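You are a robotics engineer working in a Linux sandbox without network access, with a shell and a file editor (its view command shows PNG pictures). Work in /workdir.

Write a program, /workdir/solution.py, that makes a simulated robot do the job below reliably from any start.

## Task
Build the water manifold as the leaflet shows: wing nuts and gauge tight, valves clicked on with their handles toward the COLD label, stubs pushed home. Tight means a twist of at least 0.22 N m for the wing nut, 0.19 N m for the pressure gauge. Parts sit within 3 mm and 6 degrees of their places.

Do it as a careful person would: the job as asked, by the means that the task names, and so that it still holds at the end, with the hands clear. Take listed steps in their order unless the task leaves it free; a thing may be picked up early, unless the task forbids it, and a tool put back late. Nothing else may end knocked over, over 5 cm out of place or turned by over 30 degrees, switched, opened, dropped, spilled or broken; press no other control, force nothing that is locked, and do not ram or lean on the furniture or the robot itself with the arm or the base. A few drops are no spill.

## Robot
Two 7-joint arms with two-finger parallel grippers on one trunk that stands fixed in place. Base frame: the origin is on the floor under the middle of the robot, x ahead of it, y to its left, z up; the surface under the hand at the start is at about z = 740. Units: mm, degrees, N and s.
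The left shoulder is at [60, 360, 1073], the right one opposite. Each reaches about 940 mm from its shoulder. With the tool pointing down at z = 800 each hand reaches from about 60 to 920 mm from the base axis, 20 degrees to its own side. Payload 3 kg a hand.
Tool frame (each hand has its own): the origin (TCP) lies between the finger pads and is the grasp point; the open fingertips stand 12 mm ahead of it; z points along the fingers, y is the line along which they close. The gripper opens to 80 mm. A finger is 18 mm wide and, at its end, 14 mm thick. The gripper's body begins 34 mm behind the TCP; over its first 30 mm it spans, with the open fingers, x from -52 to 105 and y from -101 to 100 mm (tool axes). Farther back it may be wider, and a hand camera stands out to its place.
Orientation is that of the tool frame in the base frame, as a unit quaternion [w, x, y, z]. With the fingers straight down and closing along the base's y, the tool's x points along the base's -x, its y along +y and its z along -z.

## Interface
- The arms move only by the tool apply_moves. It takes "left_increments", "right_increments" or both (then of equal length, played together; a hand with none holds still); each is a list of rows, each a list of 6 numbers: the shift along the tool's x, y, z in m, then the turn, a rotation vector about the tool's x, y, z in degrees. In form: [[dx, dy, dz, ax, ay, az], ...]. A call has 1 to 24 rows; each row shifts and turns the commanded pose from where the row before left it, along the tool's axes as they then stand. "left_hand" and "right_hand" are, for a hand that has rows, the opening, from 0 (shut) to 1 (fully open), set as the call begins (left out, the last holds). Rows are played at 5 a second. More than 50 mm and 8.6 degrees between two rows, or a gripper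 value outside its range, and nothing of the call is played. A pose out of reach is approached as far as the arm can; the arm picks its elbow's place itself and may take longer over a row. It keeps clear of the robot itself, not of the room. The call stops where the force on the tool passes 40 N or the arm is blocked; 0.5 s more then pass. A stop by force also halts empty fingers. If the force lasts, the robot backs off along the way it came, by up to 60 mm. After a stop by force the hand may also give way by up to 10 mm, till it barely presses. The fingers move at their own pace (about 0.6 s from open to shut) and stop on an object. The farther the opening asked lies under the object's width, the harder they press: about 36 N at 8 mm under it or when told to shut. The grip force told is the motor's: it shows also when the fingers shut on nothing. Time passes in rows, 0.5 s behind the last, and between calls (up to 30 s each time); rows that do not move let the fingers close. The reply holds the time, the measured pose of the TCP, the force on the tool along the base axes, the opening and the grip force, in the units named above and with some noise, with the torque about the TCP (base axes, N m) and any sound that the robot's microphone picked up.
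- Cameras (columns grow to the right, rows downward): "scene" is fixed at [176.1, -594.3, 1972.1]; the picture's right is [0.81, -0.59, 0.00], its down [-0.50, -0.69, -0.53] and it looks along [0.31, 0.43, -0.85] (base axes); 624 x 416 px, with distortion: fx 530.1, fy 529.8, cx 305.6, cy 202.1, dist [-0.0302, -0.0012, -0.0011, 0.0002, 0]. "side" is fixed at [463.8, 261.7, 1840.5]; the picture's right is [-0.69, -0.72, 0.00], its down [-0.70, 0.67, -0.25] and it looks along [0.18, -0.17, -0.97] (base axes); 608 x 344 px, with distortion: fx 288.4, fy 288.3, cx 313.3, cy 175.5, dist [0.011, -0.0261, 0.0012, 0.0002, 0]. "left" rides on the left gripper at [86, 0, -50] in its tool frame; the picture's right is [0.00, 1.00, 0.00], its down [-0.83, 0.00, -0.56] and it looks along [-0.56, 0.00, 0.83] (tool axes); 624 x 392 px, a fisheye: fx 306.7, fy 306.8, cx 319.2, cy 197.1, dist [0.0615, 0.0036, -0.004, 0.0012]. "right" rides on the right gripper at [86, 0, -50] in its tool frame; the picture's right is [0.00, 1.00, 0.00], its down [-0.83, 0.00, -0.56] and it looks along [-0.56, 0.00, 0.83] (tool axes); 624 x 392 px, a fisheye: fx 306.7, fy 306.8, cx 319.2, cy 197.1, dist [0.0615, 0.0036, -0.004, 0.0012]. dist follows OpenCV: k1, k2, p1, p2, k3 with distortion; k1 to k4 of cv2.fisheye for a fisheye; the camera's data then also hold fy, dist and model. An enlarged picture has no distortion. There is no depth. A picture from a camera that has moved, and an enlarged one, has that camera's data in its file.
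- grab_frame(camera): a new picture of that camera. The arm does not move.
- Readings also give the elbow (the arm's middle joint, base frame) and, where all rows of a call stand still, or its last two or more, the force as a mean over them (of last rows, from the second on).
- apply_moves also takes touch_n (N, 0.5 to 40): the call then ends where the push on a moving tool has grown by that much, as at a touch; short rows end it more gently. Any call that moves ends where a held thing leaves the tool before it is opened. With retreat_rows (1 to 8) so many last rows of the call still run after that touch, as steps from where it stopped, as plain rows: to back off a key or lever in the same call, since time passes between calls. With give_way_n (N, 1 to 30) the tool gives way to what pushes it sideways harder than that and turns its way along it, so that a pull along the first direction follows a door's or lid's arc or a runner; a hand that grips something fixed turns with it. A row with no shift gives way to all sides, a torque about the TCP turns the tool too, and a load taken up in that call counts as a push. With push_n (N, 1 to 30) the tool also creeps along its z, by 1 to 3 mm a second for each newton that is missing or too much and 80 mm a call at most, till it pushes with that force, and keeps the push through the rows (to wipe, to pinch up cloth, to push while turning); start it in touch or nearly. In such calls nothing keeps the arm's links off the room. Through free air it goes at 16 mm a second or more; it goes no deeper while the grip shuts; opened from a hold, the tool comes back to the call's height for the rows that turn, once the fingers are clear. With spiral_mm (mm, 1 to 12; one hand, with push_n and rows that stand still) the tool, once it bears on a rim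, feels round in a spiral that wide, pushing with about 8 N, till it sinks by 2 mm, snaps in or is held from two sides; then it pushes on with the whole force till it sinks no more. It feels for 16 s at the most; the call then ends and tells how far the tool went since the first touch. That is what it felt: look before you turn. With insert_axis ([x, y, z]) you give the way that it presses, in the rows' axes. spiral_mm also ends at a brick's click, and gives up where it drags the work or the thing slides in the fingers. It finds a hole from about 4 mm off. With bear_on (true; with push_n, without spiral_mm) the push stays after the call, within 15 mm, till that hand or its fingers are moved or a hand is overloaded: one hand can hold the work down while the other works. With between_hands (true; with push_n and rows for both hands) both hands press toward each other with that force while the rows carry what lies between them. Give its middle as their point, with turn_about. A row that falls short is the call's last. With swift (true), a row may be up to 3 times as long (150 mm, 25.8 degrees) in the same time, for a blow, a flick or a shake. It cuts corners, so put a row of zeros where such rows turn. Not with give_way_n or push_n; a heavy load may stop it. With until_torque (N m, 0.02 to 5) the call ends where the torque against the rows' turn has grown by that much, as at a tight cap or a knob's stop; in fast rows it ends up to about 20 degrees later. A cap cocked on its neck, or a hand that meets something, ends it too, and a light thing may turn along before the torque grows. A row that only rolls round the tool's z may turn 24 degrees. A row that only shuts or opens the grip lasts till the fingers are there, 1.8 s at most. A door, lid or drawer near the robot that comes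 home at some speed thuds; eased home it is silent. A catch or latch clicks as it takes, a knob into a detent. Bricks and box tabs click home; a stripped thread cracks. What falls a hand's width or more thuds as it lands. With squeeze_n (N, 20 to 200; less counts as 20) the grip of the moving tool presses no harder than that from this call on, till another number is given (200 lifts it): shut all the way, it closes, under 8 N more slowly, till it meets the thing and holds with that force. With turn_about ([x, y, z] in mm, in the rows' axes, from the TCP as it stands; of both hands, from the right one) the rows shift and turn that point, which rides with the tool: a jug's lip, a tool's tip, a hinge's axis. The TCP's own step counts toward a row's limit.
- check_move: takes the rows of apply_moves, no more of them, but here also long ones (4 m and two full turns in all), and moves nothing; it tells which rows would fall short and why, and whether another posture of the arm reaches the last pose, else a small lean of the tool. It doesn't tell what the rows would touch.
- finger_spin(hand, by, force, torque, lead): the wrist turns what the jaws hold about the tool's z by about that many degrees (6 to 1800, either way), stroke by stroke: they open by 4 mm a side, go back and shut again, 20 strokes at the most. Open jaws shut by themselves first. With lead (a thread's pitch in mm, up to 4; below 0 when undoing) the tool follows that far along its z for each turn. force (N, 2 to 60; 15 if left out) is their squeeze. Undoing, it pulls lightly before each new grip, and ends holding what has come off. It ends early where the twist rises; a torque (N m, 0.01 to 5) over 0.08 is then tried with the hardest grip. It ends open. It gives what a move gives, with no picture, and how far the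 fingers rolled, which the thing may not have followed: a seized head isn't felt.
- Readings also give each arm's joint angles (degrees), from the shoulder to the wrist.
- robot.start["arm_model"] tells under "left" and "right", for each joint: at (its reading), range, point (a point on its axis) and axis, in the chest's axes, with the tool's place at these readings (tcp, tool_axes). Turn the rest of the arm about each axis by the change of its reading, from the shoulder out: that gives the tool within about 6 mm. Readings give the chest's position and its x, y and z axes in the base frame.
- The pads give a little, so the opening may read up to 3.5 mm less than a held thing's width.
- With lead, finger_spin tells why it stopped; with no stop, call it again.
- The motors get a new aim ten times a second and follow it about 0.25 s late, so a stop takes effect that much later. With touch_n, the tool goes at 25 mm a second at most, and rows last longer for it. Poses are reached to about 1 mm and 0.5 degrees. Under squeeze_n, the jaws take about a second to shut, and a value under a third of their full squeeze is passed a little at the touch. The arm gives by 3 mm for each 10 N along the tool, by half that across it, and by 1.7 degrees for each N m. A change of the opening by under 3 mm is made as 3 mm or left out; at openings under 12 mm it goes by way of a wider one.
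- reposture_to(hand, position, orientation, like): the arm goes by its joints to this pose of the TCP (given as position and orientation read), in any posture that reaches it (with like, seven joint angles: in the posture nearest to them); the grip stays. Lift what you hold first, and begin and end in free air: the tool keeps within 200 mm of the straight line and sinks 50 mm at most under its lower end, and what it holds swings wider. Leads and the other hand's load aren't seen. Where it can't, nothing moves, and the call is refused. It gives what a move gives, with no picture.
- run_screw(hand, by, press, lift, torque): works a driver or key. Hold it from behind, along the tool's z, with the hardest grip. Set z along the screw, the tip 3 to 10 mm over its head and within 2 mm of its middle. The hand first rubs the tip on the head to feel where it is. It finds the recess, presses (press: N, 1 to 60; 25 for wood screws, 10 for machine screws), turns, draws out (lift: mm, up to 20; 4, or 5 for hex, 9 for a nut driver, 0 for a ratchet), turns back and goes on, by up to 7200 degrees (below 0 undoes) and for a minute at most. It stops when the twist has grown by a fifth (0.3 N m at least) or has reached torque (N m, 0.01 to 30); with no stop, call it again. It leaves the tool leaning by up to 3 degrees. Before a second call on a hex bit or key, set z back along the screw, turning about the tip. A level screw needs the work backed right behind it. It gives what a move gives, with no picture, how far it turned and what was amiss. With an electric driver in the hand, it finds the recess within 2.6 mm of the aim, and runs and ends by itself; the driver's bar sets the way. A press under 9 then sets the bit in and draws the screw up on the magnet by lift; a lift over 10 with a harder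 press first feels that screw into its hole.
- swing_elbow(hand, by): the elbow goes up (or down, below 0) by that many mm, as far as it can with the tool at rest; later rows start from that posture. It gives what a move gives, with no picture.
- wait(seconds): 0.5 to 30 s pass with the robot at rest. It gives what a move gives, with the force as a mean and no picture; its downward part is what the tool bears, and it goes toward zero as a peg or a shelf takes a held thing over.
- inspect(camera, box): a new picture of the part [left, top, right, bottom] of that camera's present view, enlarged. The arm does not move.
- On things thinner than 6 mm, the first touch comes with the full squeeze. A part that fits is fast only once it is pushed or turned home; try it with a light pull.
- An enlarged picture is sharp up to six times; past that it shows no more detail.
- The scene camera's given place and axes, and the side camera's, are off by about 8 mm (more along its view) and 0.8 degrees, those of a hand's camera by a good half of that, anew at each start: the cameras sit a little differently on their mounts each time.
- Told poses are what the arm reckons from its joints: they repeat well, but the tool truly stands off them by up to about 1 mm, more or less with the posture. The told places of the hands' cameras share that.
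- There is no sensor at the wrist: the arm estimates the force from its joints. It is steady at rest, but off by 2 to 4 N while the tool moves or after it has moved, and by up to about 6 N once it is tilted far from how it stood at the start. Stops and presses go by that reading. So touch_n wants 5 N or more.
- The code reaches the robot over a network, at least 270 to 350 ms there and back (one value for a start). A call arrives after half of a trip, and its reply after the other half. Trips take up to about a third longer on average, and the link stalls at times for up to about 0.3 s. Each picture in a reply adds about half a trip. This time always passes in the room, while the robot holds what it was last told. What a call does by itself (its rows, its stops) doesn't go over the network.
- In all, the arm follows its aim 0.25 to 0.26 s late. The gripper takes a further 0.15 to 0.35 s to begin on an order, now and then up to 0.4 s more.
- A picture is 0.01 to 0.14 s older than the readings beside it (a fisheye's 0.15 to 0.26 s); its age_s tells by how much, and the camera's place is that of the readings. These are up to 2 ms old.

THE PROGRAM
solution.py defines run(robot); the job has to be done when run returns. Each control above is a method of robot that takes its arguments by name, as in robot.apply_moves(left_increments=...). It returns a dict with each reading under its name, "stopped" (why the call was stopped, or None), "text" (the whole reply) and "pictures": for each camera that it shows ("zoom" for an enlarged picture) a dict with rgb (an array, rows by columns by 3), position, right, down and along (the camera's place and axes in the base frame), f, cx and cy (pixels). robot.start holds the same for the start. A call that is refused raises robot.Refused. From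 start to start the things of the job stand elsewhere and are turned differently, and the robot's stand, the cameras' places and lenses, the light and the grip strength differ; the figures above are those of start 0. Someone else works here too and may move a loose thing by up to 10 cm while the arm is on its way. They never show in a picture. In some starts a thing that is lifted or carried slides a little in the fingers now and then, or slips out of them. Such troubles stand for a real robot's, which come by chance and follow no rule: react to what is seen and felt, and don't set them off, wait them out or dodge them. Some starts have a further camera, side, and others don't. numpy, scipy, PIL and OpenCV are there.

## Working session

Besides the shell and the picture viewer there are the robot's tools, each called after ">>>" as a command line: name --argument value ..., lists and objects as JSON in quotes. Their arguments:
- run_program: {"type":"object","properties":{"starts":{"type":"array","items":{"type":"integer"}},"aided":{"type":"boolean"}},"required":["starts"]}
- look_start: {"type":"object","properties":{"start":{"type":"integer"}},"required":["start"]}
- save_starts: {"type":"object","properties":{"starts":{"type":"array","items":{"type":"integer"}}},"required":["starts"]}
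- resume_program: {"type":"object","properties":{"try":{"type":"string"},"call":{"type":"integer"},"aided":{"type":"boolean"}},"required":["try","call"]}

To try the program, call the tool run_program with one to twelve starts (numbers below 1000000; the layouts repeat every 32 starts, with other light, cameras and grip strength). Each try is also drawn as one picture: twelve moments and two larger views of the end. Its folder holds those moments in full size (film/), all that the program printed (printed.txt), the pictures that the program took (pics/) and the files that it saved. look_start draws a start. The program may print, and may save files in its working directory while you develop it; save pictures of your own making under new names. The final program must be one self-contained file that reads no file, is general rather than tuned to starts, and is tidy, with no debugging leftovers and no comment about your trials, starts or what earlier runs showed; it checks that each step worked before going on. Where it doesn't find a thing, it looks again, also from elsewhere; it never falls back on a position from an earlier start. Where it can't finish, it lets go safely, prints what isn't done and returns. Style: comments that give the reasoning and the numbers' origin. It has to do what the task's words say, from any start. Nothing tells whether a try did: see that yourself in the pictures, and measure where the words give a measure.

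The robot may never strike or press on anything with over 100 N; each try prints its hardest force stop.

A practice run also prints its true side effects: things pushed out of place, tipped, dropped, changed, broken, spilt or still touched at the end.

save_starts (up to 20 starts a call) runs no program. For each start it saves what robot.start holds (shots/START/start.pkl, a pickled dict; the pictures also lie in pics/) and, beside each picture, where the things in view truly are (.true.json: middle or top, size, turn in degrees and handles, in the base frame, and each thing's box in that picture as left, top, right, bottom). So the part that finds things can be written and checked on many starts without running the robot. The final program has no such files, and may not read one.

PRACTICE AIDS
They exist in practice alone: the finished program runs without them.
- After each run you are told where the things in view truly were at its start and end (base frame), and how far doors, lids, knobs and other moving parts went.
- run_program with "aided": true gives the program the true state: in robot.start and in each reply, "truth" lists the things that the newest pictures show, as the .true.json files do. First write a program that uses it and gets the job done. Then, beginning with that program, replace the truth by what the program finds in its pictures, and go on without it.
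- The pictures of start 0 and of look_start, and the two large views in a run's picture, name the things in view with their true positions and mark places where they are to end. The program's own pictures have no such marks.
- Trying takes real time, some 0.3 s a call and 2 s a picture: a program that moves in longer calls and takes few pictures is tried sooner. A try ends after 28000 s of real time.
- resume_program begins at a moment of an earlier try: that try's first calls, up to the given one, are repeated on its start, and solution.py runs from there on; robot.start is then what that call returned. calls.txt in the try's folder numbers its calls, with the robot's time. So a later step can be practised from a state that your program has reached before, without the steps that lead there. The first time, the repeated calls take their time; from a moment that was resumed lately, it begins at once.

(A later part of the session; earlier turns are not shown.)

```bash
cd /workdir && sed -n 1,290p src/j_job.py
```

```text
# ---------------------------------------------------------------------------------------------
# The leaflet
# ---------------------------------------------------------------------------------------------

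class Thread:
    """pitch, and travel from the first turn to the seat, in mm; torque: what counts as tight.
    The fingers hold width mm at a height, asking for the opening grip, and go back at clear."""

    def __init__(self, pitch, travel, torque, height, width, grip, clear):
        self.pitch, self.travel, self.torque = pitch, travel, torque
        self.height, self.width, self.grip, self.clear = height, width, grip, clear


# The nut is held by its hub, with the wings between the pads, so that it cannot slip far. The gauge
# seats hard, so it is held lightly: the pads slip before its thread can suffer.
NUT_THREAD = Thread(pitch=1.25, travel=8.5, torque=0.22, height=16.5, width=17.8, grip=0, clear=56)
GAUGE_THREAD = Thread(pitch=1.4, travel=5.8, torque=0.19, height=43, width=50, grip=46.5, clear=60)


class Seat:
    """The place on the board for one thing, which sinks in by depth mm after it meets the rim.
    lean: how far the hand may lean there; turns: how the thing may be turned in it; on: the seat
    of the part that it sits on; push: whether it has to be pushed home; handle: whether it can
    swivel in its seat, and has a handle that is to point to the COLD label."""

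    def __init__(self, name, kind, at, depth, lean, turns=(0,), on=None, thread=None, push=False, handle=False):
        self.name, self.kind, self.place, self.depth, self.lean = name, kind, shift(*at), depth, lean
        self.turns, self.on, self.thread, self.push, self.handle = turns, on, thread, push, handle
        self.slip = 4 if push else 0
        self.swivels = handle or turns is ROUND
        self.thing, self.fast, self.askew = None, not (thread or push), 0

    @property
    def done(self):
        # The task allows 6 degrees; the rest is left for the error of sight, and for the stub's rubbing.
        return bool(self.thing) and self.fast and abs(self.askew) < 2.5

    def nearest(self, board, T):
        """The pose in this seat that is most like T."""
        spin = heading((inv(board.T @ self.place) @ T)[:3, 0])
        if self.turns is not ROUND:
            spin = min(self.turns, key=lambda allowed: abs(wrap(allowed - spin)))
        return board.T @ self.place @ turn('z', spin)

    def lodged(self, board, T):
        """The same, but at any stage of being screwed down, pushed home or set straight."""
        own = inv(board.T @ self.place) @ T
        height = np.clip(own[2, 3], -self.thread.travel if self.thread else 0, 8 * self.push)
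        return shift(z=height) @ self.nearest(board, T) @ turn('z', self.handle * heading(own[:3, 0]))

    def admits(self, board, T):
        """Whether a thing at T is lodged here, by the task's 3 mm and 6 degrees."""
        miss = offset(self.lodged(board, T), T)
        return norm(miss[:3]) < 3 and np.degrees(norm(miss[3:])) < 6

    def blindness(self, board, tools):
        """The cost of tool poses from which the camera sees little of the handle, or nothing."""
        aside = angle(tools[..., :2, 0], -board.T[:2, 1]) * self.handle
        return np.where(aside < 80, ramp(aside, 30, 80), np.inf)


def leaflet():
    """The steps in their order, each a list of seats."""
    lanes, names = {BLUE: -LANE, RED: LANE}, {BLUE: 'cold', RED: 'hot'}
    ends = {-STUD: 'closed', STUD: 'inlet'}
    port_top = CRADLE_FLOOR + PORT_TOP
    manifolds = {colour: Seat(f'{names[colour]} manifold', MANIFOLD[colour], (0, y, CRADLE_FLOOR), 12, 35)
                 for colour, y in lanes.items()}
    straps = [Seat(f'strap at the {end} end', STRAP, (x, 0, STUD_TOP - 30), 19, 35, (0, 180))
              for x, end in ends.items()]
    nuts = [Seat(f'wing nut at the {end} end', NUT, (x, 0, STUD_TOP - 5.5), 5.5, 46, ROUND, thread=NUT_THREAD)
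            for x, end in ends.items()]
    gauge = Seat('gauge', GAUGE, (GAUGE_PORT, -LANE, port_top - 7.7), 7.7, 46, ROUND, manifolds[BLUE], GAUGE_THREAD)
    valves, stubs = [], []
    for colour, y in lanes.items():
        for number, x in enumerate(PORTS[colour], 1):
            valves.append(Seat(f'{names[colour]} valve {number}', VALVE[colour], (x, y, port_top - 14), 14, 20,
                               on=manifolds[colour], push=True, handle=True))
            stubs.append(Seat(f'{names[colour]} stub {number}', STUB[colour], (x, y, port_top + 22), 20, 50,
                              ROUND, on=valves[-1], push=True))
    return [list(manifolds.values()), straps, nuts, [gauge], valves, stubs]


# ---------------------------------------------------------------------------------------------
# The work
# ---------------------------------------------------------------------------------------------

# Places on its own half of the bench that a hand's camera looks at, and the hand's yaw and tilt.
SURVEY = [(500, 480, 0, 30), (640, 330, 70, 8), (780, 170, 0, 14), (520, 130, -80, 14), (740, 450, -170, 16)]

# Like LOOSE and FLAT: for a thing in the fingers that has stayed put or has slid, for one in its
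# seat, and for one that has just been seen.
FIRM = np.array([0.8, 0.8, 0.3, 0.02, 0.02, 0.04])
HELD = np.array([3, 3, 3, 0.1, 0.1, 0.1])
SEATED = np.array([0.7, 0.7, 3, 0.03, 0.03, 0.15])
STILL = np.array([1, 1, 0.4, 0.004, 0.004, 0.01])


class Setback(Exception):
    """Something went otherwise than planned."""


class Job:
    SETBACKS = 8        # in one step, before it is given up

    def __init__(self, robot):
        self.arms = [Arm(robot, 'left'), Arm(robot, 'right')]
        self.scene, self.steps, self.surveys = Scene(), leaflet(), 0

    def run(self):
        try:
            for seats in self.steps:
                self.do(seats)
        except Setback:
            print('Not done:', ', '.join(seat.name for seats in self.steps for seat in seats if not seat.done))
        for arm in self.arms:
            with contextlib.suppress(Setback):
                self.free_hand(arm)
                self.fly(arm, arm.park)

    def do(self, seats):
        """One step of the leaflet. After a setback the hands are freed and all is looked at again."""
        for setbacks in range(self.SETBACKS + 1):
            try:
                if setbacks or not self.surveys:
                    for arm in self.arms:
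                        self.free_hand(arm)
                    self.survey()
                # A part may be dragged, and set down twice on its way, and then has to be made fast.
                for _ in range(6 * len(seats) + 1):
                    if not self.advance(seats):
                        return
                raise Setback('the step does not come to an end')
            except Setback as setback:
                print('Setback:', setback)
        raise Setback('too many setbacks')

    def advance(self, seats):
        """Does the next thing that the seats need; False if they need nothing more."""
        if not self.scene.of(BOARD):
            raise Setback('the board is not found')
        for seat, thing in itertools.product(seats, self.scene.loose()):
            if not seat.thing and thing.kind is seat.kind and seat.admits(self.scene.board, thing.T):
                self.note_seated(seat, thing)
        seats = [seat for seat in seats if not seat.done]
        seat = next((seat for seat in seats if seat.thing), None)
        if seat and seat.thread:
            self.tighten(seat)
        elif seat:
            self.swivel(seat) if seat.fast else self.press(seat)
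        elif seats:
            self.bring(seats)
        return bool(seats)

    def bring(self, seats):
        """Takes a part into one of the empty seats or toward it, setting it down as seldom as can be."""
        first = {seat.kind: seat for seat in reversed(seats)}
        planners = [Planner(self.scene, self.arms, thing, first[thing.kind])
                    for thing in self.scene.loose() if thing.kind in first]
        # The nearest come first, as they may be in the way of the others.
        planners.sort(key=lambda planner: norm(planner.thing.middle - planner.goal[:3, 3]))
        for way, planner in itertools.product(Planner.WAYS, planners):
            move = planner.plan([way])
            if move:
                move = self.pick(planner, move)
                if move:
                    move = self.carry(planner, move)
                    self.insert(move) if move.seat else self.set_down(move)
                    self.scene.failed.pop()
                return
        for drag in filter(None, map(Planner.drag, planners)):
            return self.drag(*drag)
        raise Setback(f'{"no way to bring" if planners else "no part found for"} the {seats[0].name}')

    # Looking

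    def survey(self):
        """Looks the bench over with both hands, each time from other places, and once more if a
        part is missing."""
        for _ in range(2):
            dx, dy, share = [(0, 0, 1), (-20, -60, 0.75), (20, 50, 0.55)][self.surveys % 3]
            views = []
            for arm in self.arms:
                own = []
                for x, y, yaw, tilt in SURVEY:
                    side = arm.reach.side
                    camera = (shift(x + dx, (y + dy) * side, TABLE) @ turn('z', share * yaw * side)
                              @ turn('y', tilt) @ DOWN @ pose(CAMERA[:3, :3]) @ shift(z=-435))
                    self.travel(arm, camera @ inv(CAMERA), opening=80)
                    own.append(arm.picture())
                if not self.surveys:
                    sight_fingers(own)
                views += own
            self.scene.update(views) if self.surveys else self.scene.begin(views)
            self.surveys += 1
            if not any(kind.pinches or kind is BOARD for kind in self.scene.missing()):
                return

    def see_board(self, view, give):
        if not self.scene.follow_board([view], give):
            raise Setback('the board is not where it was')

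    def see_loose(self, arm, thing):
        if not self.scene.follow(thing, arm.picture(thing.middle, thing.shape.radius + 30)):
            raise Setback(f'the {thing.kind.name} is not where it was')

    def see_load(self, arm, view):
        """Measures how the thing sits in the fingers. It can slide there, and turn about the line
        along which they close; but one picture tells depth badly, so that has to show clearly."""
        thing, others = arm.load, self.scene.without(arm.load)
        start = lambda swing, give: thing.copy(view.tool @ turn('y', swing) @ inv(arm.hold), give)
        fits = [refined(start(0, FIRM), [view], others, (3, 2)), refined(start(0, HELD), [view], others, (6, 3))]
        if best_of(fits)[0] < GOOD:
            fits += [refined(start(swing, LOOSE), [view], others, (10, 5)) for swing in (0, 20, -20)]
        score, found = best_of(fits, fits[0][1], -0.05)
        if score < POOR:
            raise Setback(f'the {thing.kind.name} is not seen in the fingers')
        thing.put(found.T)
        arm.hold = inv(thing.T) @ view.tool

    def see_seated(self, arm, seat, thing):
        """Checks that the thing is lodged in its seat; if not, it counts as loose."""
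        board, others = self.scene.board, self.scene.without(thing)
        if seat.thing:
            board.riders.remove(thing)
            seat.thing = None
        within = inv(board.T) @ thing.T
        view = arm.picture(thing.middle, thing.shape.radius + 45)
        self.see_board(view, FLAT)
        fits = []
        for spin in sorted(wrap(np.arange(0, 360 / len(thing.kind.twins), 15)), key=abs) if seat.swivels else [0]:
            fits.append(refined(thing.copy(board.T @ within @ turn('z', spin), SEATED), [view], others, (5, 2)))
            if fits[-1][0] > GOOD:
                break
        score, found = best_of(fits, fits[0][1], -0.05)
        thing.put(found.T)
        if score < POOR or not seat.admits(board, thing.T):
            raise Setback(f'the {seat.name} does not sit right')
        self.note_seated(seat, thing)

    def note_seated(self, seat, thing):
        board = self.scene.board
        seat.thing, thing.T = thing, seat.lodged(board, thing.T)
        board.riders.append(thing)
        miss = offset(seat.nearest(board, thing.T), thing.T)
        seat.askew = np.degrees(miss[5])
        # A push fit that has not taken stands 5 mm proud.
        seat.fast &= bool(miss[2] < 3.3)

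    # Moving

    def fly(self, arm, goal, **options):
        """Takes the tool straight up, and across to a safe height above goal."""
        outline = np.vstack([BODY, finger_points(40)]
                            + ([apply(inv(arm.hold), arm.load.shape.skin[:200])] if arm.load else []))
        poses = arm.line(arm.aim, goal)
        points, relief = apply(poses, outline), Relief(self.scene.without(arm.load))
        # The hand also stays over any small part that someone may have put in its way.
        room = np.min([relief.above(points, 30) - 25, points[..., 2].min(1) - TABLE - 75,
                       arm.reach.headroom(poses, *arm.reach.posture(poses)[:2], relief) - 20], 0)
        heights = poses[:, 2, 3] - np.minimum(room, 0)
        poses[:, 2, 3] = np.minimum(np.maximum.accumulate(heights), np.maximum.accumulate(heights[::-1])[::-1])
        rise = [poses[0]] * 2 if poses[0, 2, 3] > arm.aim[2, 3] + 3 else []
        if not arm.move(*rise, *poses[1:], poses[-1], **options):
            raise Setback(f'the {arm.name} hand was stopped on its way')

    def rise(self, arm, **options):
        self.fly(arm, arm.aim, **options)

    def travel(self, arm, goal, **options):
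        """Flies to goal once the other arm is parked. An arm whose elbow has drifted is parked too."""
        for other in self.arms:
            away = other is not arm and norm((other.aim - other.park)[:2, 3]) > 20
            if away or other is arm and not arm.load and abs(arm.joints[2]) > 50:
                self.fly(other, other.park)
                other.unwind()
        self.fly(arm, goal, **options)

    def pick(self, planner, move):
        """Takes hold of the thing by a plan that is made anew from a close picture, if there still is one."""
        thing = move.thing
        for _ in range(3):
            planned = move
            self.travel(move.arm, move.pick, opening=80)
            self.see_loose(move.arm, thing)
            move = planner.plan()
            if not move:
                return None
```

```bash
cd /workdir && sed -n 290,560p src/j_job.py; cat src/z_dev.py; cat /tmp/drops.py; cat /tmp/exp1.py
```

```text
                return None
            change = offset(planned.pick, move.pick)
            if move.arm is planned.arm and norm(change[:2]) < 15 and np.degrees(norm(change[3:])) < 25:
                break
        else:
            self.travel(move.arm, move.pick, opening=80)
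        arm = move.arm
        self.scene.failed.append(move.pick)         # till the move has been carried out
        if not arm.descend(move.pick, 5, opening=move.opening) and arm.T[2, 3] > move.pick[2, 3] + 3:
            raise Setback(f'the fingers met something at the {thing.kind.name}')
        self.grip(arm, move.width, thing)
        thing.put(move.pick @ inv(move.hold))
        arm.load, arm.hold = thing, inv(thing.T) @ arm.aim
        return move

    def drag(self, arm, thing, tool, opening, step):
        """Draws a thing along the bench, between the fingers or else under their shut tips, which
        hold better than the wood. How it has turned on the way is for a new survey to tell."""
        self.travel(arm, tool, opening=80)
        before = thing.middle
        self.see_loose(arm, thing)
        self.scene.failed.append(tool)
        arm.descend(shift(*thing.middle - before - 4 * UP * (not opening)) @ tool, 12, touch=5, opening=opening)
        if opening:
            arm.rest(opening=0)
            arm.move(step @ arm.aim, stride=5, touch_n=10)
            self.let_go(arm, opening)
        else:
            arm.move(step @ arm.aim, stride=6, push_n=5, insert_axis=(-arm.aim[2, :3]).tolist())
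        thing.put(step @ thing.T)
        self.survey()

    def grip(self, arm, width, thing, opening=0):
        arm.rest(opening=opening)
        if arm.opening > width + 2:
            arm.rest(2)
        # The pads give, so the opening reads up to 3.5 mm under the width.
        if not width - 4.5 < arm.opening < width + 2:
            raise Setback(f'the fingers did not get the {thing.kind.name}')

    def let_go(self, arm, opening=None):
        opening = min(opening or arm.opening + PLAY, 80)
        arm.rest(opening=opening)
        if arm.opening < opening - 3:
            arm.rest(3)
        arm.load = None

    def carry(self, planner, move):
        """Takes the thing over its place, or by a new plan if it has swung in the fingers."""
        arm, thing = move.arm, move.thing
        for _ in range(3):
            self.travel(arm, move.end @ arm.hold)
            self.see_load(arm, arm.picture(apply(arm.T @ inv(arm.hold), thing.shape.middle), thing.shape.radius + 25))
            if angle(arm.hold[:3, 2], move.hold[:3, 2]) < 8:
                return move
            move = planner.go_on(arm)
            if not move:
                break
        raise Setback(f'the {thing.kind.name} has swung in the fingers')

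    def set_down(self, move):
        arm, thing = move.arm, move.thing
        arm.descend(shift(z=-2) @ move.end @ arm.hold, 8)
        thing.put(arm.T @ inv(arm.hold))
        if thing.T[2, 3] > move.end[2, 3] + 6:
            raise Setback(f'the {thing.kind.name} met something on its way down')
        self.let_go(arm, move.opening)
        spin = thing.kind.righting(thing.T)[1]
        thing.budge(np.r_[np.cross(spin, UP) * (thing.middle[2] - TABLE), spin])       # it rolls into its rest
        thing.put(thing.kind.grounded(thing.T, TABLE))
        thing.places.append(thing.middle)
        self.rise(arm)

    def free_hand(self, arm):
        """Leaves the hand empty and clear; what it still holds is set down on the bench."""
        thing = arm.load
        if thing:
            arm.rest(3)
        if thing and arm.opening > 3:
            self.rise(arm)
            thing.put(arm.aim @ inv(arm.hold))
            aside = Planner(self.scene, [arm], thing).go_on(arm)
            if aside:
                self.travel(arm, aside.end @ arm.hold)
            # It is not known how the thing hangs, so the hand feels for the bench.
            low = thing.kind.grounded(arm.aim @ inv(arm.hold), TABLE - 15)
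            arm.descend(low @ arm.hold, 45)
            thing.put(arm.T @ inv(arm.hold))
        if arm.opening < 75:
            self.let_go(arm)
        self.rise(arm)

    # Fitting

    def line_up(self, arm, seat, wide):
        """The tool's pose that seats its load, from one picture of both, so that the errors of
        the camera and of the arm cancel."""
        thing, board = arm.load, self.scene.board
        thing.put(arm.T @ inv(arm.hold))
        mouth = apply(board.T @ seat.place, [0, 0, seat.depth])
        view = arm.picture() if wide else arm.picture((mouth + thing.middle) / 2, thing.shape.radius + 30)
        self.see_load(arm, view)
        self.see_board(view, FLAT if wide else STILL)
        goal = seat.nearest(board, thing.T)
        if seat.on and not wide:
            # The part below has some play of its own.
            base, mouth = seat.on.thing, apply(goal, [0, 0, seat.depth])
            found = refined(base.copy(base.T, STILL), [view], self.scene.without(base), (2,))[1]
            goal = shift(*(apply(found.T @ inv(base.T), mouth) - mouth)[:2]) @ goal
        return goal @ arm.hold

    def insert(self, move):
        arm, seat, thing = move.arm, move.seat, move.thing
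        for _ in range(3):
            goal = self.line_up(arm, seat, wide=True)
            if norm((goal - arm.aim)[:2, 3]) < 12 and angle(goal[:3, 2], arm.aim[:3, 2]) < 10:
                break
            self.travel(arm, shift(z=seat.depth) @ goal)
        # A push fit may hold the part up soon after it has entered; all others go right down.
        entered = seat.depth - 4 if seat.push else 2.8
        arm.clicked = False
        for _ in range(3):
            if not arm.descend(shift(z=seat.depth + 7) @ goal, 0):
                raise Setback(f'the {thing.kind.name} met something over its seat')
            goal = self.line_up(arm, seat, wide=False)
            held_up = lambda: arm.T[2, 3] - goal[2, 3] > entered and arm.opening > 3
            arm.descend(shift(z=-3) @ goal, seat.depth + 7)
            if held_up() and seat.push:
                # The bevels lead it in if it is nearly there. A spiral would not notice that, and
                # would go on at the bottom of the bore, where its rubbing turns the valve.
                arm.descend(shift(z=goal[2, 3] - 3 - arm.aim[2, 3]) @ arm.aim, seat.depth + 7, touch=14)
            if held_up():
                arm.rest(push_n=12, spiral_mm=4, insert_axis=(-arm.aim[2, :3]).tolist())
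            if arm.opening < 3:
                raise Setback(f'the {thing.kind.name} slipped out of the fingers')
            if not held_up():
                break
            arm.move(shift(z=seat.depth + 7 + goal[2, 3] - arm.aim[2, 3]) @ arm.aim, stride=10)
        else:
            raise Setback(f'the {seat.name} does not go in')
        if seat.push:
            self.push(arm, 26)
            # A valve snaps on, or else is pressed afterward; a stub goes home without a sound.
            seat.fast = arm.clicked or not seat.handle
        self.let_go(arm)
        thing.put(goal @ inv(arm.hold))
        self.rise(arm)
        self.see_seated(arm, seat, thing)

    def push(self, arm, most):
        """Pushes down in two stages, or till the part clicks. Arm and pads give about 0.7 mm a newton."""
        for force in (most / 2, most):
            if not arm.clicked:
                arm.move(shift(z=-0.8 * force) @ arm.aim, stride=2, touch_n=force)

    def over_seat(self, seat, height, sweep, opening):
        """The arm, and the roll, with which an upright hand best sweeps these angles over a seat."""
        relief, options = Relief(self.scene.without(seat.thing)), []
        point = seat.thing.T[:3, 3] + height * UP
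        for arm, joint in itertools.product(self.arms, range(-140, 141, 10)):
            roll = arm.reach.middle_roll(point) + joint
            tools = shift(*point) @ turn('z', roll + np.array(sweep)) @ DOWN
            costs = (arm.reach.strain(tools, relief) + seat.blindness(self.scene.board, tools)
                     + crowding(tools, opening, relief) + self.scene.distrust(tools))
            options.append((costs.max() + arm.way(arm.aim, tools[0]) + abs(joint) / 100, arm, roll))
        cost, arm, roll = min(options, key=lambda option: option[0])
        if np.isinf(cost):
            raise Setback(f'no room for a hand over the {seat.name}')
        return arm, roll, lambda roll: shift(*seat.thing.T[:3, 3] + height * UP) @ turn('z', roll) @ DOWN

    def press(self, seat):
        """Presses a part home from above with the shut fingertips, which cannot slip as a grip does."""
        thing = seat.thing
        tip = thing.shape.corners[:, 2].max() + 12
        arm, roll, tool = self.over_seat(seat, tip, [0], 0)
        self.travel(arm, tool(roll), opening=80)
        self.see_seated(arm, seat, thing)
        arm.clicked = False
        arm.descend(shift(z=-3) @ tool(roll), 10, opening=0)
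        self.push(arm, 32)
        # That is the hardest push that such a fit needs, and the fingertips tell its height best.
        home = arm.T[2, 3] - tip - (self.scene.board.T @ seat.place)[2, 3] < 2.5
        self.rise(arm)
        self.let_go(arm, 80)
        self.see_seated(arm, seat, thing)
        seat.fast = bool(home)
        if not home:
            raise Setback(f'the {seat.name} does not go home')

    def swivel(self, seat):
        """Turns a valve on its port, by its top, so that the handle points to the COLD label. The
        fingers may turn it as they shut, or slip on it, so it is looked at while they hold it."""
        thing, width = seat.thing, 24
        # Beside the gauge the fingers have room for little more than 20 degrees.
        least, most = np.sort(np.sign(seat.askew) * np.array([-4, 18]))
        arm, roll, tool = self.over_seat(seat, 54, -np.linspace(least, most, 4), width + PLAY)
        self.travel(arm, tool(roll), opening=80)
        self.see_seated(arm, seat, thing)
        if seat.done:
            return
        before = abs(seat.askew)
        self.scene.failed.append(tool(roll))
        if not arm.descend(tool(roll), 5, opening=width + PLAY):
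            raise Setback(f'the fingers met something at the {seat.name}')
        self.grip(arm, width, thing)
        turned = 0
        for _ in range(4):
            self.see_seated(arm, seat, thing)
            step = np.clip(seat.askew, least - turned, most - turned)
            if abs(step) < 1.2:
                break
            arm.play(rolls(step, 5))
            thing.put(thing.T @ turn('z', -step))
            turned += step
        self.let_go(arm)
        self.rise(arm)
        self.see_seated(arm, seat, thing)
        if seat.done or abs(seat.askew) < before - 5:
            self.scene.failed.pop()

    def tighten(self, seat):
        """Screws the part down by half turns, clockwise from above."""
        thing, thread = seat.thing, seat.thread
        arm, middle, tool = self.over_seat(seat, thread.height, range(-105, 121, 15), thread.clear)
        # The farthest back that the hand can begin, in line with the wings.
        first = lambda: middle + 115 - (middle + 115 - heading(thing.T[:3, 0])) % (360 / len(thing.kind.twins))
        self.travel(arm, tool(first()), opening=thread.clear)
        self.see_seated(arm, seat, thing)
        roll, floor = first(), (self.scene.board.T @ seat.place)[2, 3] - thread.travel
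        self.travel(arm, tool(roll))
        if not arm.descend(tool(roll), 5):
            raise Setback(f'the fingers met something at the {seat.name}')
        for stroke in range(int(2 * thread.travel / thread.pitch) + 8):
            self.grip(arm, thread.width, thing, thread.grip)
            unloaded, held = arm.twist, None
            # The first strokes bear down a little so that the thread takes; the last ones go slowly.
            degrees = roll - (middle - 90)
            sink = thread.pitch * degrees / 360 + (stroke < 2)
            stride = 22.5 if thing.T[2, 3] - floor > 2 else 12
            if not arm.play(rolls(degrees, stride, sink), until_torque=0.37):
                # The stop lets the twist go again, and may be a false one. So it is built up anew.
                for _ in range(12):
                    if arm.twist - unloaded < 0.5:
                        arm.play(rolls(3))
                held = arm.twist
            self.let_go(arm, thread.clear)
            turned = 120 + wrap(roll - roll_of(arm.T) - 120)
            roll -= turned
            thing.put(shift(z=max(-thread.pitch * turned / 360, floor - thing.T[2, 3])) @ thing.T @ turn('z', -turned))
            # The torque reading wanders as the arm moves, but its fall at letting go is good to 0.03 N m.
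            if held is not None and held - arm.twist > thread.torque + 0.1:
                seat.fast = True
                break
            back = 180 * (roll < middle - 70)
            if not arm.play(arm.rows([tool(roll)]) + rolls(-back)):
                raise Setback(f'the fingers met something at the {seat.name}')
            roll += back
        self.rise(arm)
        self.see_seated(arm, seat, thing)
        if not seat.fast or thing.T[2, 3] - floor > 3:
            seat.fast = False
            raise Setback(f'the {seat.name} does not draw tight')


def run(robot):
    Job(robot).run()


# ---- development logging (not part of the final program) ----
import pickle,re,time,traceback,os
np.set_printoptions(precision=1,suppress=True,linewidth=200)
CAP_SETBACKS,CAP_T,RESUME=6,2400,None
KINDS={k.name:k for k in [BOARD,LEAFLET,RACK,STRAP,NUT,GAUGE,PEG_BOARD,STAND,*MANIFOLD.values(),*VALVE.values(),*STUB.values()]}
def six(A,B): return offset(A,B)*[1,1,1,57.3,57.3,57.3]
class Abort(Exception): pass
class Proxy:
    def __init__(s,r):
        s.r,s.start,s.Refused,s.n,s.t,s.rec,s.f=r,r.start,r.Refused,0,r.start['t'],[],open('log.txt','w');s.job=None;s.cpu=time.process_time()
    def log(s,*a): print(*a,file=s.f,flush=True)
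    def __getattr__(s,name):
        def call(**k):
            cpu=time.process_time()-s.cpu;s.n+=1
            if s.t>CAP_T: raise Abort('time')
            r=getattr(s.r,name)(**k);s.t=r.get('t',s.t)
            if name=='inspect':
                s.log('#%d cpu %.1f pic %s %s'%(s.n,cpu,k['camera'],k['box']));s.rec.append((s.n,name,k,dump(s.job)))
            else:
                h=k.get('hand') or ('left' if 'left_increments' in k else 'right');rows=np.array(k.get(h+'_increments',[[0]*6]))
                odd=[p[:260] for p in r['text'].split('\n') if not re.match(r'(left|right)_|chest|t:|stops so far',p)]
                s.log(('#%d cpu %.1f t %.1f '+name*(name!='apply_moves')+'%s n%d d%.0f a%.0f')%(s.n,cpu,s.t,h[0],len(rows),1000*norm(rows[:,:3]).sum(),norm(rows[:,3:]).sum()),
                      {a.replace(h+'_',''):np.round(b,2).tolist() for a,b in k.items() if 'incr' not in a and a!='hand'} or '','p',np.array(r[h+'_position']),'F',np.array(r[h+'_wrist_force']),'Mz %.2f o %.1f'%(r[h+'_ft_torque'][2],r[h+'_opening']),
                      'q',np.round(r[h+'_joint angles']).astype(int).tolist(),*odd)
                s.rec.append((s.n,name,k,{a:b for a,b in r.items() if a!='pictures'}))
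            s.cpu=time.process_time();return r
        return call
def dump(J):
    th=J.scene.things;ix=lambda t:th.index(t) if t in th else None
    return dict(things=[(t.kind.name,t.T,t.give) for t in th],seats=[(ix(x.thing),x.fast) for x in sum(J.steps,[])],surveys=J.surveys,
                arms=[(a.mount,a.wood,a.aim,ix(a.load),a.hold,a.opening) for a in J.arms],bench=J.scene.bench and [c.cell_contents for c in J.scene.bench.__closure__ or []])
def restore(J,d):
    th=J.scene.things=[Thing(KINDS[n],T,g) for n,T,g in d['things']];J.surveys=d['surveys']
    for x,(i,fast) in zip(sum(J.steps,[]),d['seats']):
        x.fast=fast
        if i is not None: x.thing=th[i];J.scene.board.riders.append(th[i])
    for a,(a.mount,a.wood,a.aim,i,a.hold,a.opening) in zip(J.arms,d['arms']): a.load=None if i is None else th[i]
    if d['bench']:
        into,size=d['bench']
        J.scene.bench=lambda x,y,margin=0:(np.abs(apply(into,np.stack(np.broadcast_arrays(x,y,0),-1))[...,:2])<np.array(size)/2-margin).all(-1)
def run(robot):
    global refined
    if 'arm_model' not in robot.start or not robot.start.get('pictures',{}).get('left'):
        st=pickle.load(open(f'/workdir/runs/{RESUME[0]}/start.pkl','rb'));robot.start={**st,**robot.start,'pictures':st['pictures']}
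    pickle.dump(robot.start,open('start.pkl','wb'))
    R=Proxy(robot);J=R.job=Job(R);states={};quiet=[0];count=[0];brief=[]
    if RESUME and R.t>0: restore(J,pickle.load(open(f'/workdir/runs/{RESUME[0]}/rec.pkl','rb'))[1][RESUME[1]]);R.n=RESUME[1]
    plain=refined
    def refined(thing,views,others,reaches):
        T=thing.T;r=plain(thing,views,others,reaches)
        if not quiet[0]: R.log('      fit %s %s q %.2f e %.2f'%(thing.kind.name,reaches,r[0],edge_score(thing,views,others) if thing.kind is BOARD else 0),six(T@shift(*thing.shape.middle),thing.T@shift(*thing.shape.middle)))
        return r
    def name(a):
        if isinstance(a,Move): return '%s %s at %s lean %.0f/%.0f to %s %s cost %.1f'%(a.arm.name,a.thing.kind.name,a.thing.middle,lean_of(a.pick),lean_of(a.end@a.hold),a.end[:3,3],a.seat.name if a.seat else 'bench',a.cost)
        return getattr(a,'name','')
    def trace(m):
        f=getattr(J,m)
        def g(*a,**k):
            if m=='advance': states[R.n]=dump(J)
            R.log('==',m,'@%d t %.0f'%(R.n,R.t),*[name(x) for x in a]);quiet[0]+=m=='survey'
            if m in('insert','set_down','drag','swivel','tighten','press','survey'): brief.append('%s@%.0f'%(m[:3],R.t))
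            try: return f(*a,**k)
            except Setback as e:
                if not hasattr(e,'seen'):
                    e.seen=1;count[0]+=1;R.log('!! SETBACK',e);print('at call %d t %.0f'%(R.n,R.t),end=' ')
                    if count[0]>CAP_SETBACKS: raise Abort(str(e))
                raise
            finally:
                quiet[0]-=m=='survey'
                if m=='survey':
                    for t in J.scene.things: R.log('   ',t.kind.name,t.middle,'tilt %.0f'%angle(t.T[:3,2],UP))
                    R.log('    missing',[k.name for k in J.scene.missing()],'mounts',[six(np.eye(4),x.mount) for x in J.arms])
        setattr(J,m,g)
    for m in('advance','survey','pick','set_down','drag','swivel','insert','press','push','tighten','free_hand','see_loose','see_seated','see_load','line_up'):
        if hasattr(J,m): trace(m)
    try: experiment(J,R) if 'experiment' in globals() else J.run()
    except Abort as e: print('ABORT',e)
    except Exception: traceback.print_exc(file=R.f);print(traceback.format_exc()[-600:])
    pickle.dump((R.rec,states),open('rec.pkl','wb'))
    print('end t %.0f calls %d setbacks %d done %d/17'%(R.t,R.n,count[0],sum(x.done for x in sum(J.steps,[]))))
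def dropping(J,R,when):
    """opens the fingers k rows into the flight after a pick, if when(thing) gives k"""
    carry=J.carry
    def c(planner,move):
        k=when(move.thing)
        if not k: return carry(planner,move)
        arm=move.arm;play=arm.play
        def p(rows,**o):
            arm.play=play;play(rows[:k]);R.log('FORCED DROP',move.thing.kind.name,k,arm.T[:3,3]);print('drop',move.thing.kind.name,k,end='; ')
            play(rows[k:k+2] or [[0.]*6],opening=arm.opening+5);arm.rest(opening=0);return False
        arm.play=p;return carry(planner,move)
    J.carry=c
def experiment(J,R):
    global CAP_SETBACKS
    CAP_SETBACKS=30;ks=[2,3,4,5,3];on=[0];dropping(J,R,lambda t:on[0]);J.survey();truth={}
    ins=R.r.inspect
    def insp(**k):
        r=ins(**k)
        for t in r.get('truth') or []: truth[json.dumps(t.get('name'))]=t
        return r
    R.r.inspect=insp
    seats=J.steps[5];tried=[]
    for i in range(5):
        racked=[t for t in J.scene.of(*STUB.values()) if 45<t.middle[2]-TABLE<62 and abs(t.T[2,2])>.99 and norm((t.middle-J.scene.of(RACK)[0].middle)[:2])<110]
        if not racked: break
        t=racked[(i*2)%len(racked)];seat=[s for s in seats if s.kind is t.kind][0];before=[x.middle for x in J.scene.of(*STUB.values()) if x is not t]
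        try:
            P=Planner(J.scene,J.arms,t,seat);m=J.pick(P,P.plan());on[0]=ks[i];J.carry(P,m)
        except Setback: pass
        on[0]=0
        for a in J.arms: J.free_hand(a)
        truth.clear();J.survey();R.log('TRUTH',[v for k,v in truth.items() if 'stub' in k])
        new=[x for x in J.scene.of(*STUB.values()) if min(norm(x.middle-b) for b in before)>6]
        print('found',[(x.middle.round().tolist(),round(angle(x.T[:3,2],UP))) for x in new],'missing',[k.name for k in J.scene.missing() if k.pinches],end=' ')
        for t in new[:1]:
            try:
                P=Planner(J.scene,J.arms,t,[s for s in seats if s.kind is t.kind][0]);m=P.plan()
                if not m: print('NO PLAN, drag',bool(P.drag()),end='');continue
                m=J.pick(P,m);m=J.carry(P,m);print('held lean %.0f/%.0f seat %s'%(lean_of(m.pick),lean_of(m.end@m.arm.hold),bool(m.seat)),end='');J.free_hand(m.arm);J.see_loose(m.arm,t)
            except Setback as e:
                print('SETBACK',e,end='')
                for a in J.arms: J.free_hand(a)
                J.survey()
        print()
import json
```

```bash
cd /workdir && for s in 7 0; do echo == $s; cat runs/034_start$s/printed.txt | cut -c1-300; grep -n -i "stop\|reach\|thud\|left the" runs/034_start$s/log.txt | cut -c1-420 | head -20; done
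```

```text
== 7
drop red stub 2; found [([681.0, -131.0, 774.0], 90)] missing [] NO PLAN, drag False
drop blue stub 3; found [([697.0, -255.0, 793.0], 0)] missing [] SETBACK the right hand was stopped on its way
drop blue stub 4; found [([675.0, -133.0, 774.0], 90), ([633.0, -57.0, 749.0], 90)] missing [] held lean 35/56 seat False
drop red stub 5; found [([759.0, -304.0, 763.0], 70)] missing [] held lean 14/56 seat False
drop blue stub 3; found [([674.0, -156.0, 811.0], 0)] missing [] held lean 4/5 seat True
end t 656 calls 269 setbacks 0 done 0/17
126:#63 cpu 0.0 t 166.9 r n2 d36 a3 {'hand': 0.25} p [ 686.5 -224.   945.1] F [ 0.3 -0.3  0.8] Mz -0.01 o 20.2 q [-7, 25, 22, 105, -12, 52, -127] right joints allow a turn about the tool's z of: [260.0, -100.0] heard: thud
191:#96 cpu 0.0 t 243.8 r n17 d549 a36  p [549.5 145.6 909.9] F [ 1.1 -0.5  0.5] Mz 0.00 o 0.0 q [29, 39, 21, 88, -16, 56, -91] right joints allow a turn about the tool's z of: [240.0, -130.0] stopped in row 17 (right hand): the held thing left the tool; the commanded pose is now the measured one
335:#172 cpu 0.0 t 434.6 r n24 d86 a0 {'touch_n': 8} p [475.2 -99.6 822.2] F [0.4 0.3 2.3] Mz 0.00 o 14.7 q [-11, 31, 28, 128, 51, 54, -146] right joints allow a turn about the tool's z of: [270.0, -130.0] stopped in row 21 (right hand): the force on the tool changed by as much as was asked; the commanded pose now lies on the row's line, as far along as the tool got
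352:#180 cpu 0.0 t 449.2 r n5 d132 a5  p [ 692.8 -290.7  896.2] F [ 0.3 -1.1  1.2] Mz 0.01 o 0.0 q [4, 27, 2, 107, -1, 45, -89] right joints allow a turn about the tool's z of: [240.0, -150.0] stopped in row 4 (right hand): the held thing left the tool; the commanded pose is now the measured one
426:#219 cpu 0.0 t 543.7 r n24 d86 a0 {'touch_n': 8} p [ 589.6 -374.9  786.8] F [-0.7 -0.5  2. ] Mz 0.12 o 15.0 q [3, 58, -6, 74, 3, 104, -3] right joints allow a turn about the tool's z of: [150.0, -230.0] stopped in row 20 (right hand): the force on the tool changed by as much as was asked; the commanded pose now lies on the row's line, as far along as the tool got
517:#266 cpu 0.0 t 652.5 r n24 d86 a0 {'touch_n': 8} p [423.4 223.7 825.3] F [-0.2 -0.7  0.9] Mz 0.14 o 15.0 q [40, 43, 20, 97, -24, 39, -148] right joints allow a turn about the tool's z of: [310.0, -70.0] stopped in row 21 (right hand): the force on the tool changed by as much as was asked; the commanded pose now lies on the row's line, as far along as the tool got
== 0
drop blue stub 2; found [([658.0, -215.0, 748.0], 90)] missing [] held lean 10/10 seat False
drop red stub 3; found [([822.0, -223.0, 795.0], 11)] missing [] held lean 24/34 seat True
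drop blue stub 4; found [([1132.0, -89.0, 779.0], 98)] missing [] NO PLAN, drag False
drop blue stub 5; found [([789.0, -170.0, 812.0], 0), ([1111.0, -89.0, 794.0], 67)] missing [] SETBACK the right hand was stopped on its way
drop red stub 3; found [([879.0, -330.0, 812.0], 1)] missing [] held lean 19/19 seat True
end t 899 calls 344 setbacks 0 done 0/17
82:#52 cpu 0.0 t 156.6 r n2 d38 a0 {'hand': 0.25} p [ 792.8 -183.5  945.5] F [-0.5  1.1 -1.3] Mz -0.09 o 19.8 q [4, 44, 14, 73, -15, 62, -127] right joints allow a turn about the tool's z of: [270.0, -90.0] heard: thud
169:#95 cpu 0.1 t 259.5 r n24 d86 a0 {'touch_n': 8} p [379.2  74.2 755.4] F [-1.5  2.2 -0.2] Mz 0.01 o 14.7 q [23, 37, 26, 126, -15, 21, -82] right joints allow a turn about the tool's z of: [250.0, -160.0] stopped in row 20 (right hand): the force on the tool changed by as much as was asked; the commanded pose now lies on the row's line, as far along as the tool got
262:#143 cpu 0.0 t 378.8 r n24 d86 a0 {'touch_n': 8} p [454.5 166.8 825.4] F [0.5 4.7 0.8] Mz -0.29 o 15.0 q [66, 36, -12, 110, -56, 25, -73] right joints allow a turn about the tool's z of: [270.0, -140.0] stopped in row 21 (right hand): the force on the tool changed by as much as was asked; the commanded pose now lies on the row's line, as far along as the tool got
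281:#152 cpu 0.0 t 397.9 r n2 d71 a5 {'hand': 0.26} p [ 826.9 -238.7  946.5] F [-0.8  3.3 -0.5] Mz -0.17 o 20.2 q [6, 42, 6, 79, -14, 46, -145] right joints allow a turn about the tool's z of: [290.0, -70.0] heard: thud
436:#244 cpu 0.0 t 641.0 r n14 d402 a28  p [642.2 119.5 910.7] F [-0.5  2.8  0.1] Mz -0.02 o 0.0 q [28, 46, 17, 76, -16, 56, -148] right joints allow a turn about the tool's z of: [290.0, -70.0] stopped in row 13 (right hand): the held thing left the tool; the commanded pose is now the measured one
599:#341 cpu 0.0 t 896.0 r n24 d86 a0 {'touch_n': 8} p [483.5 283.1 825.7] F [-0.6  3.5  0.1] Mz -0.11 o 15.0 q [48, 51, 11, 85, -30, 29, -142] right joints allow a turn about the tool's z of: [310.0, -80.0] stopped in row 21 (right hand): the force on the tool changed by as much as was asked; the commanded pose now lies on the row's line, as far along as the tool got
```

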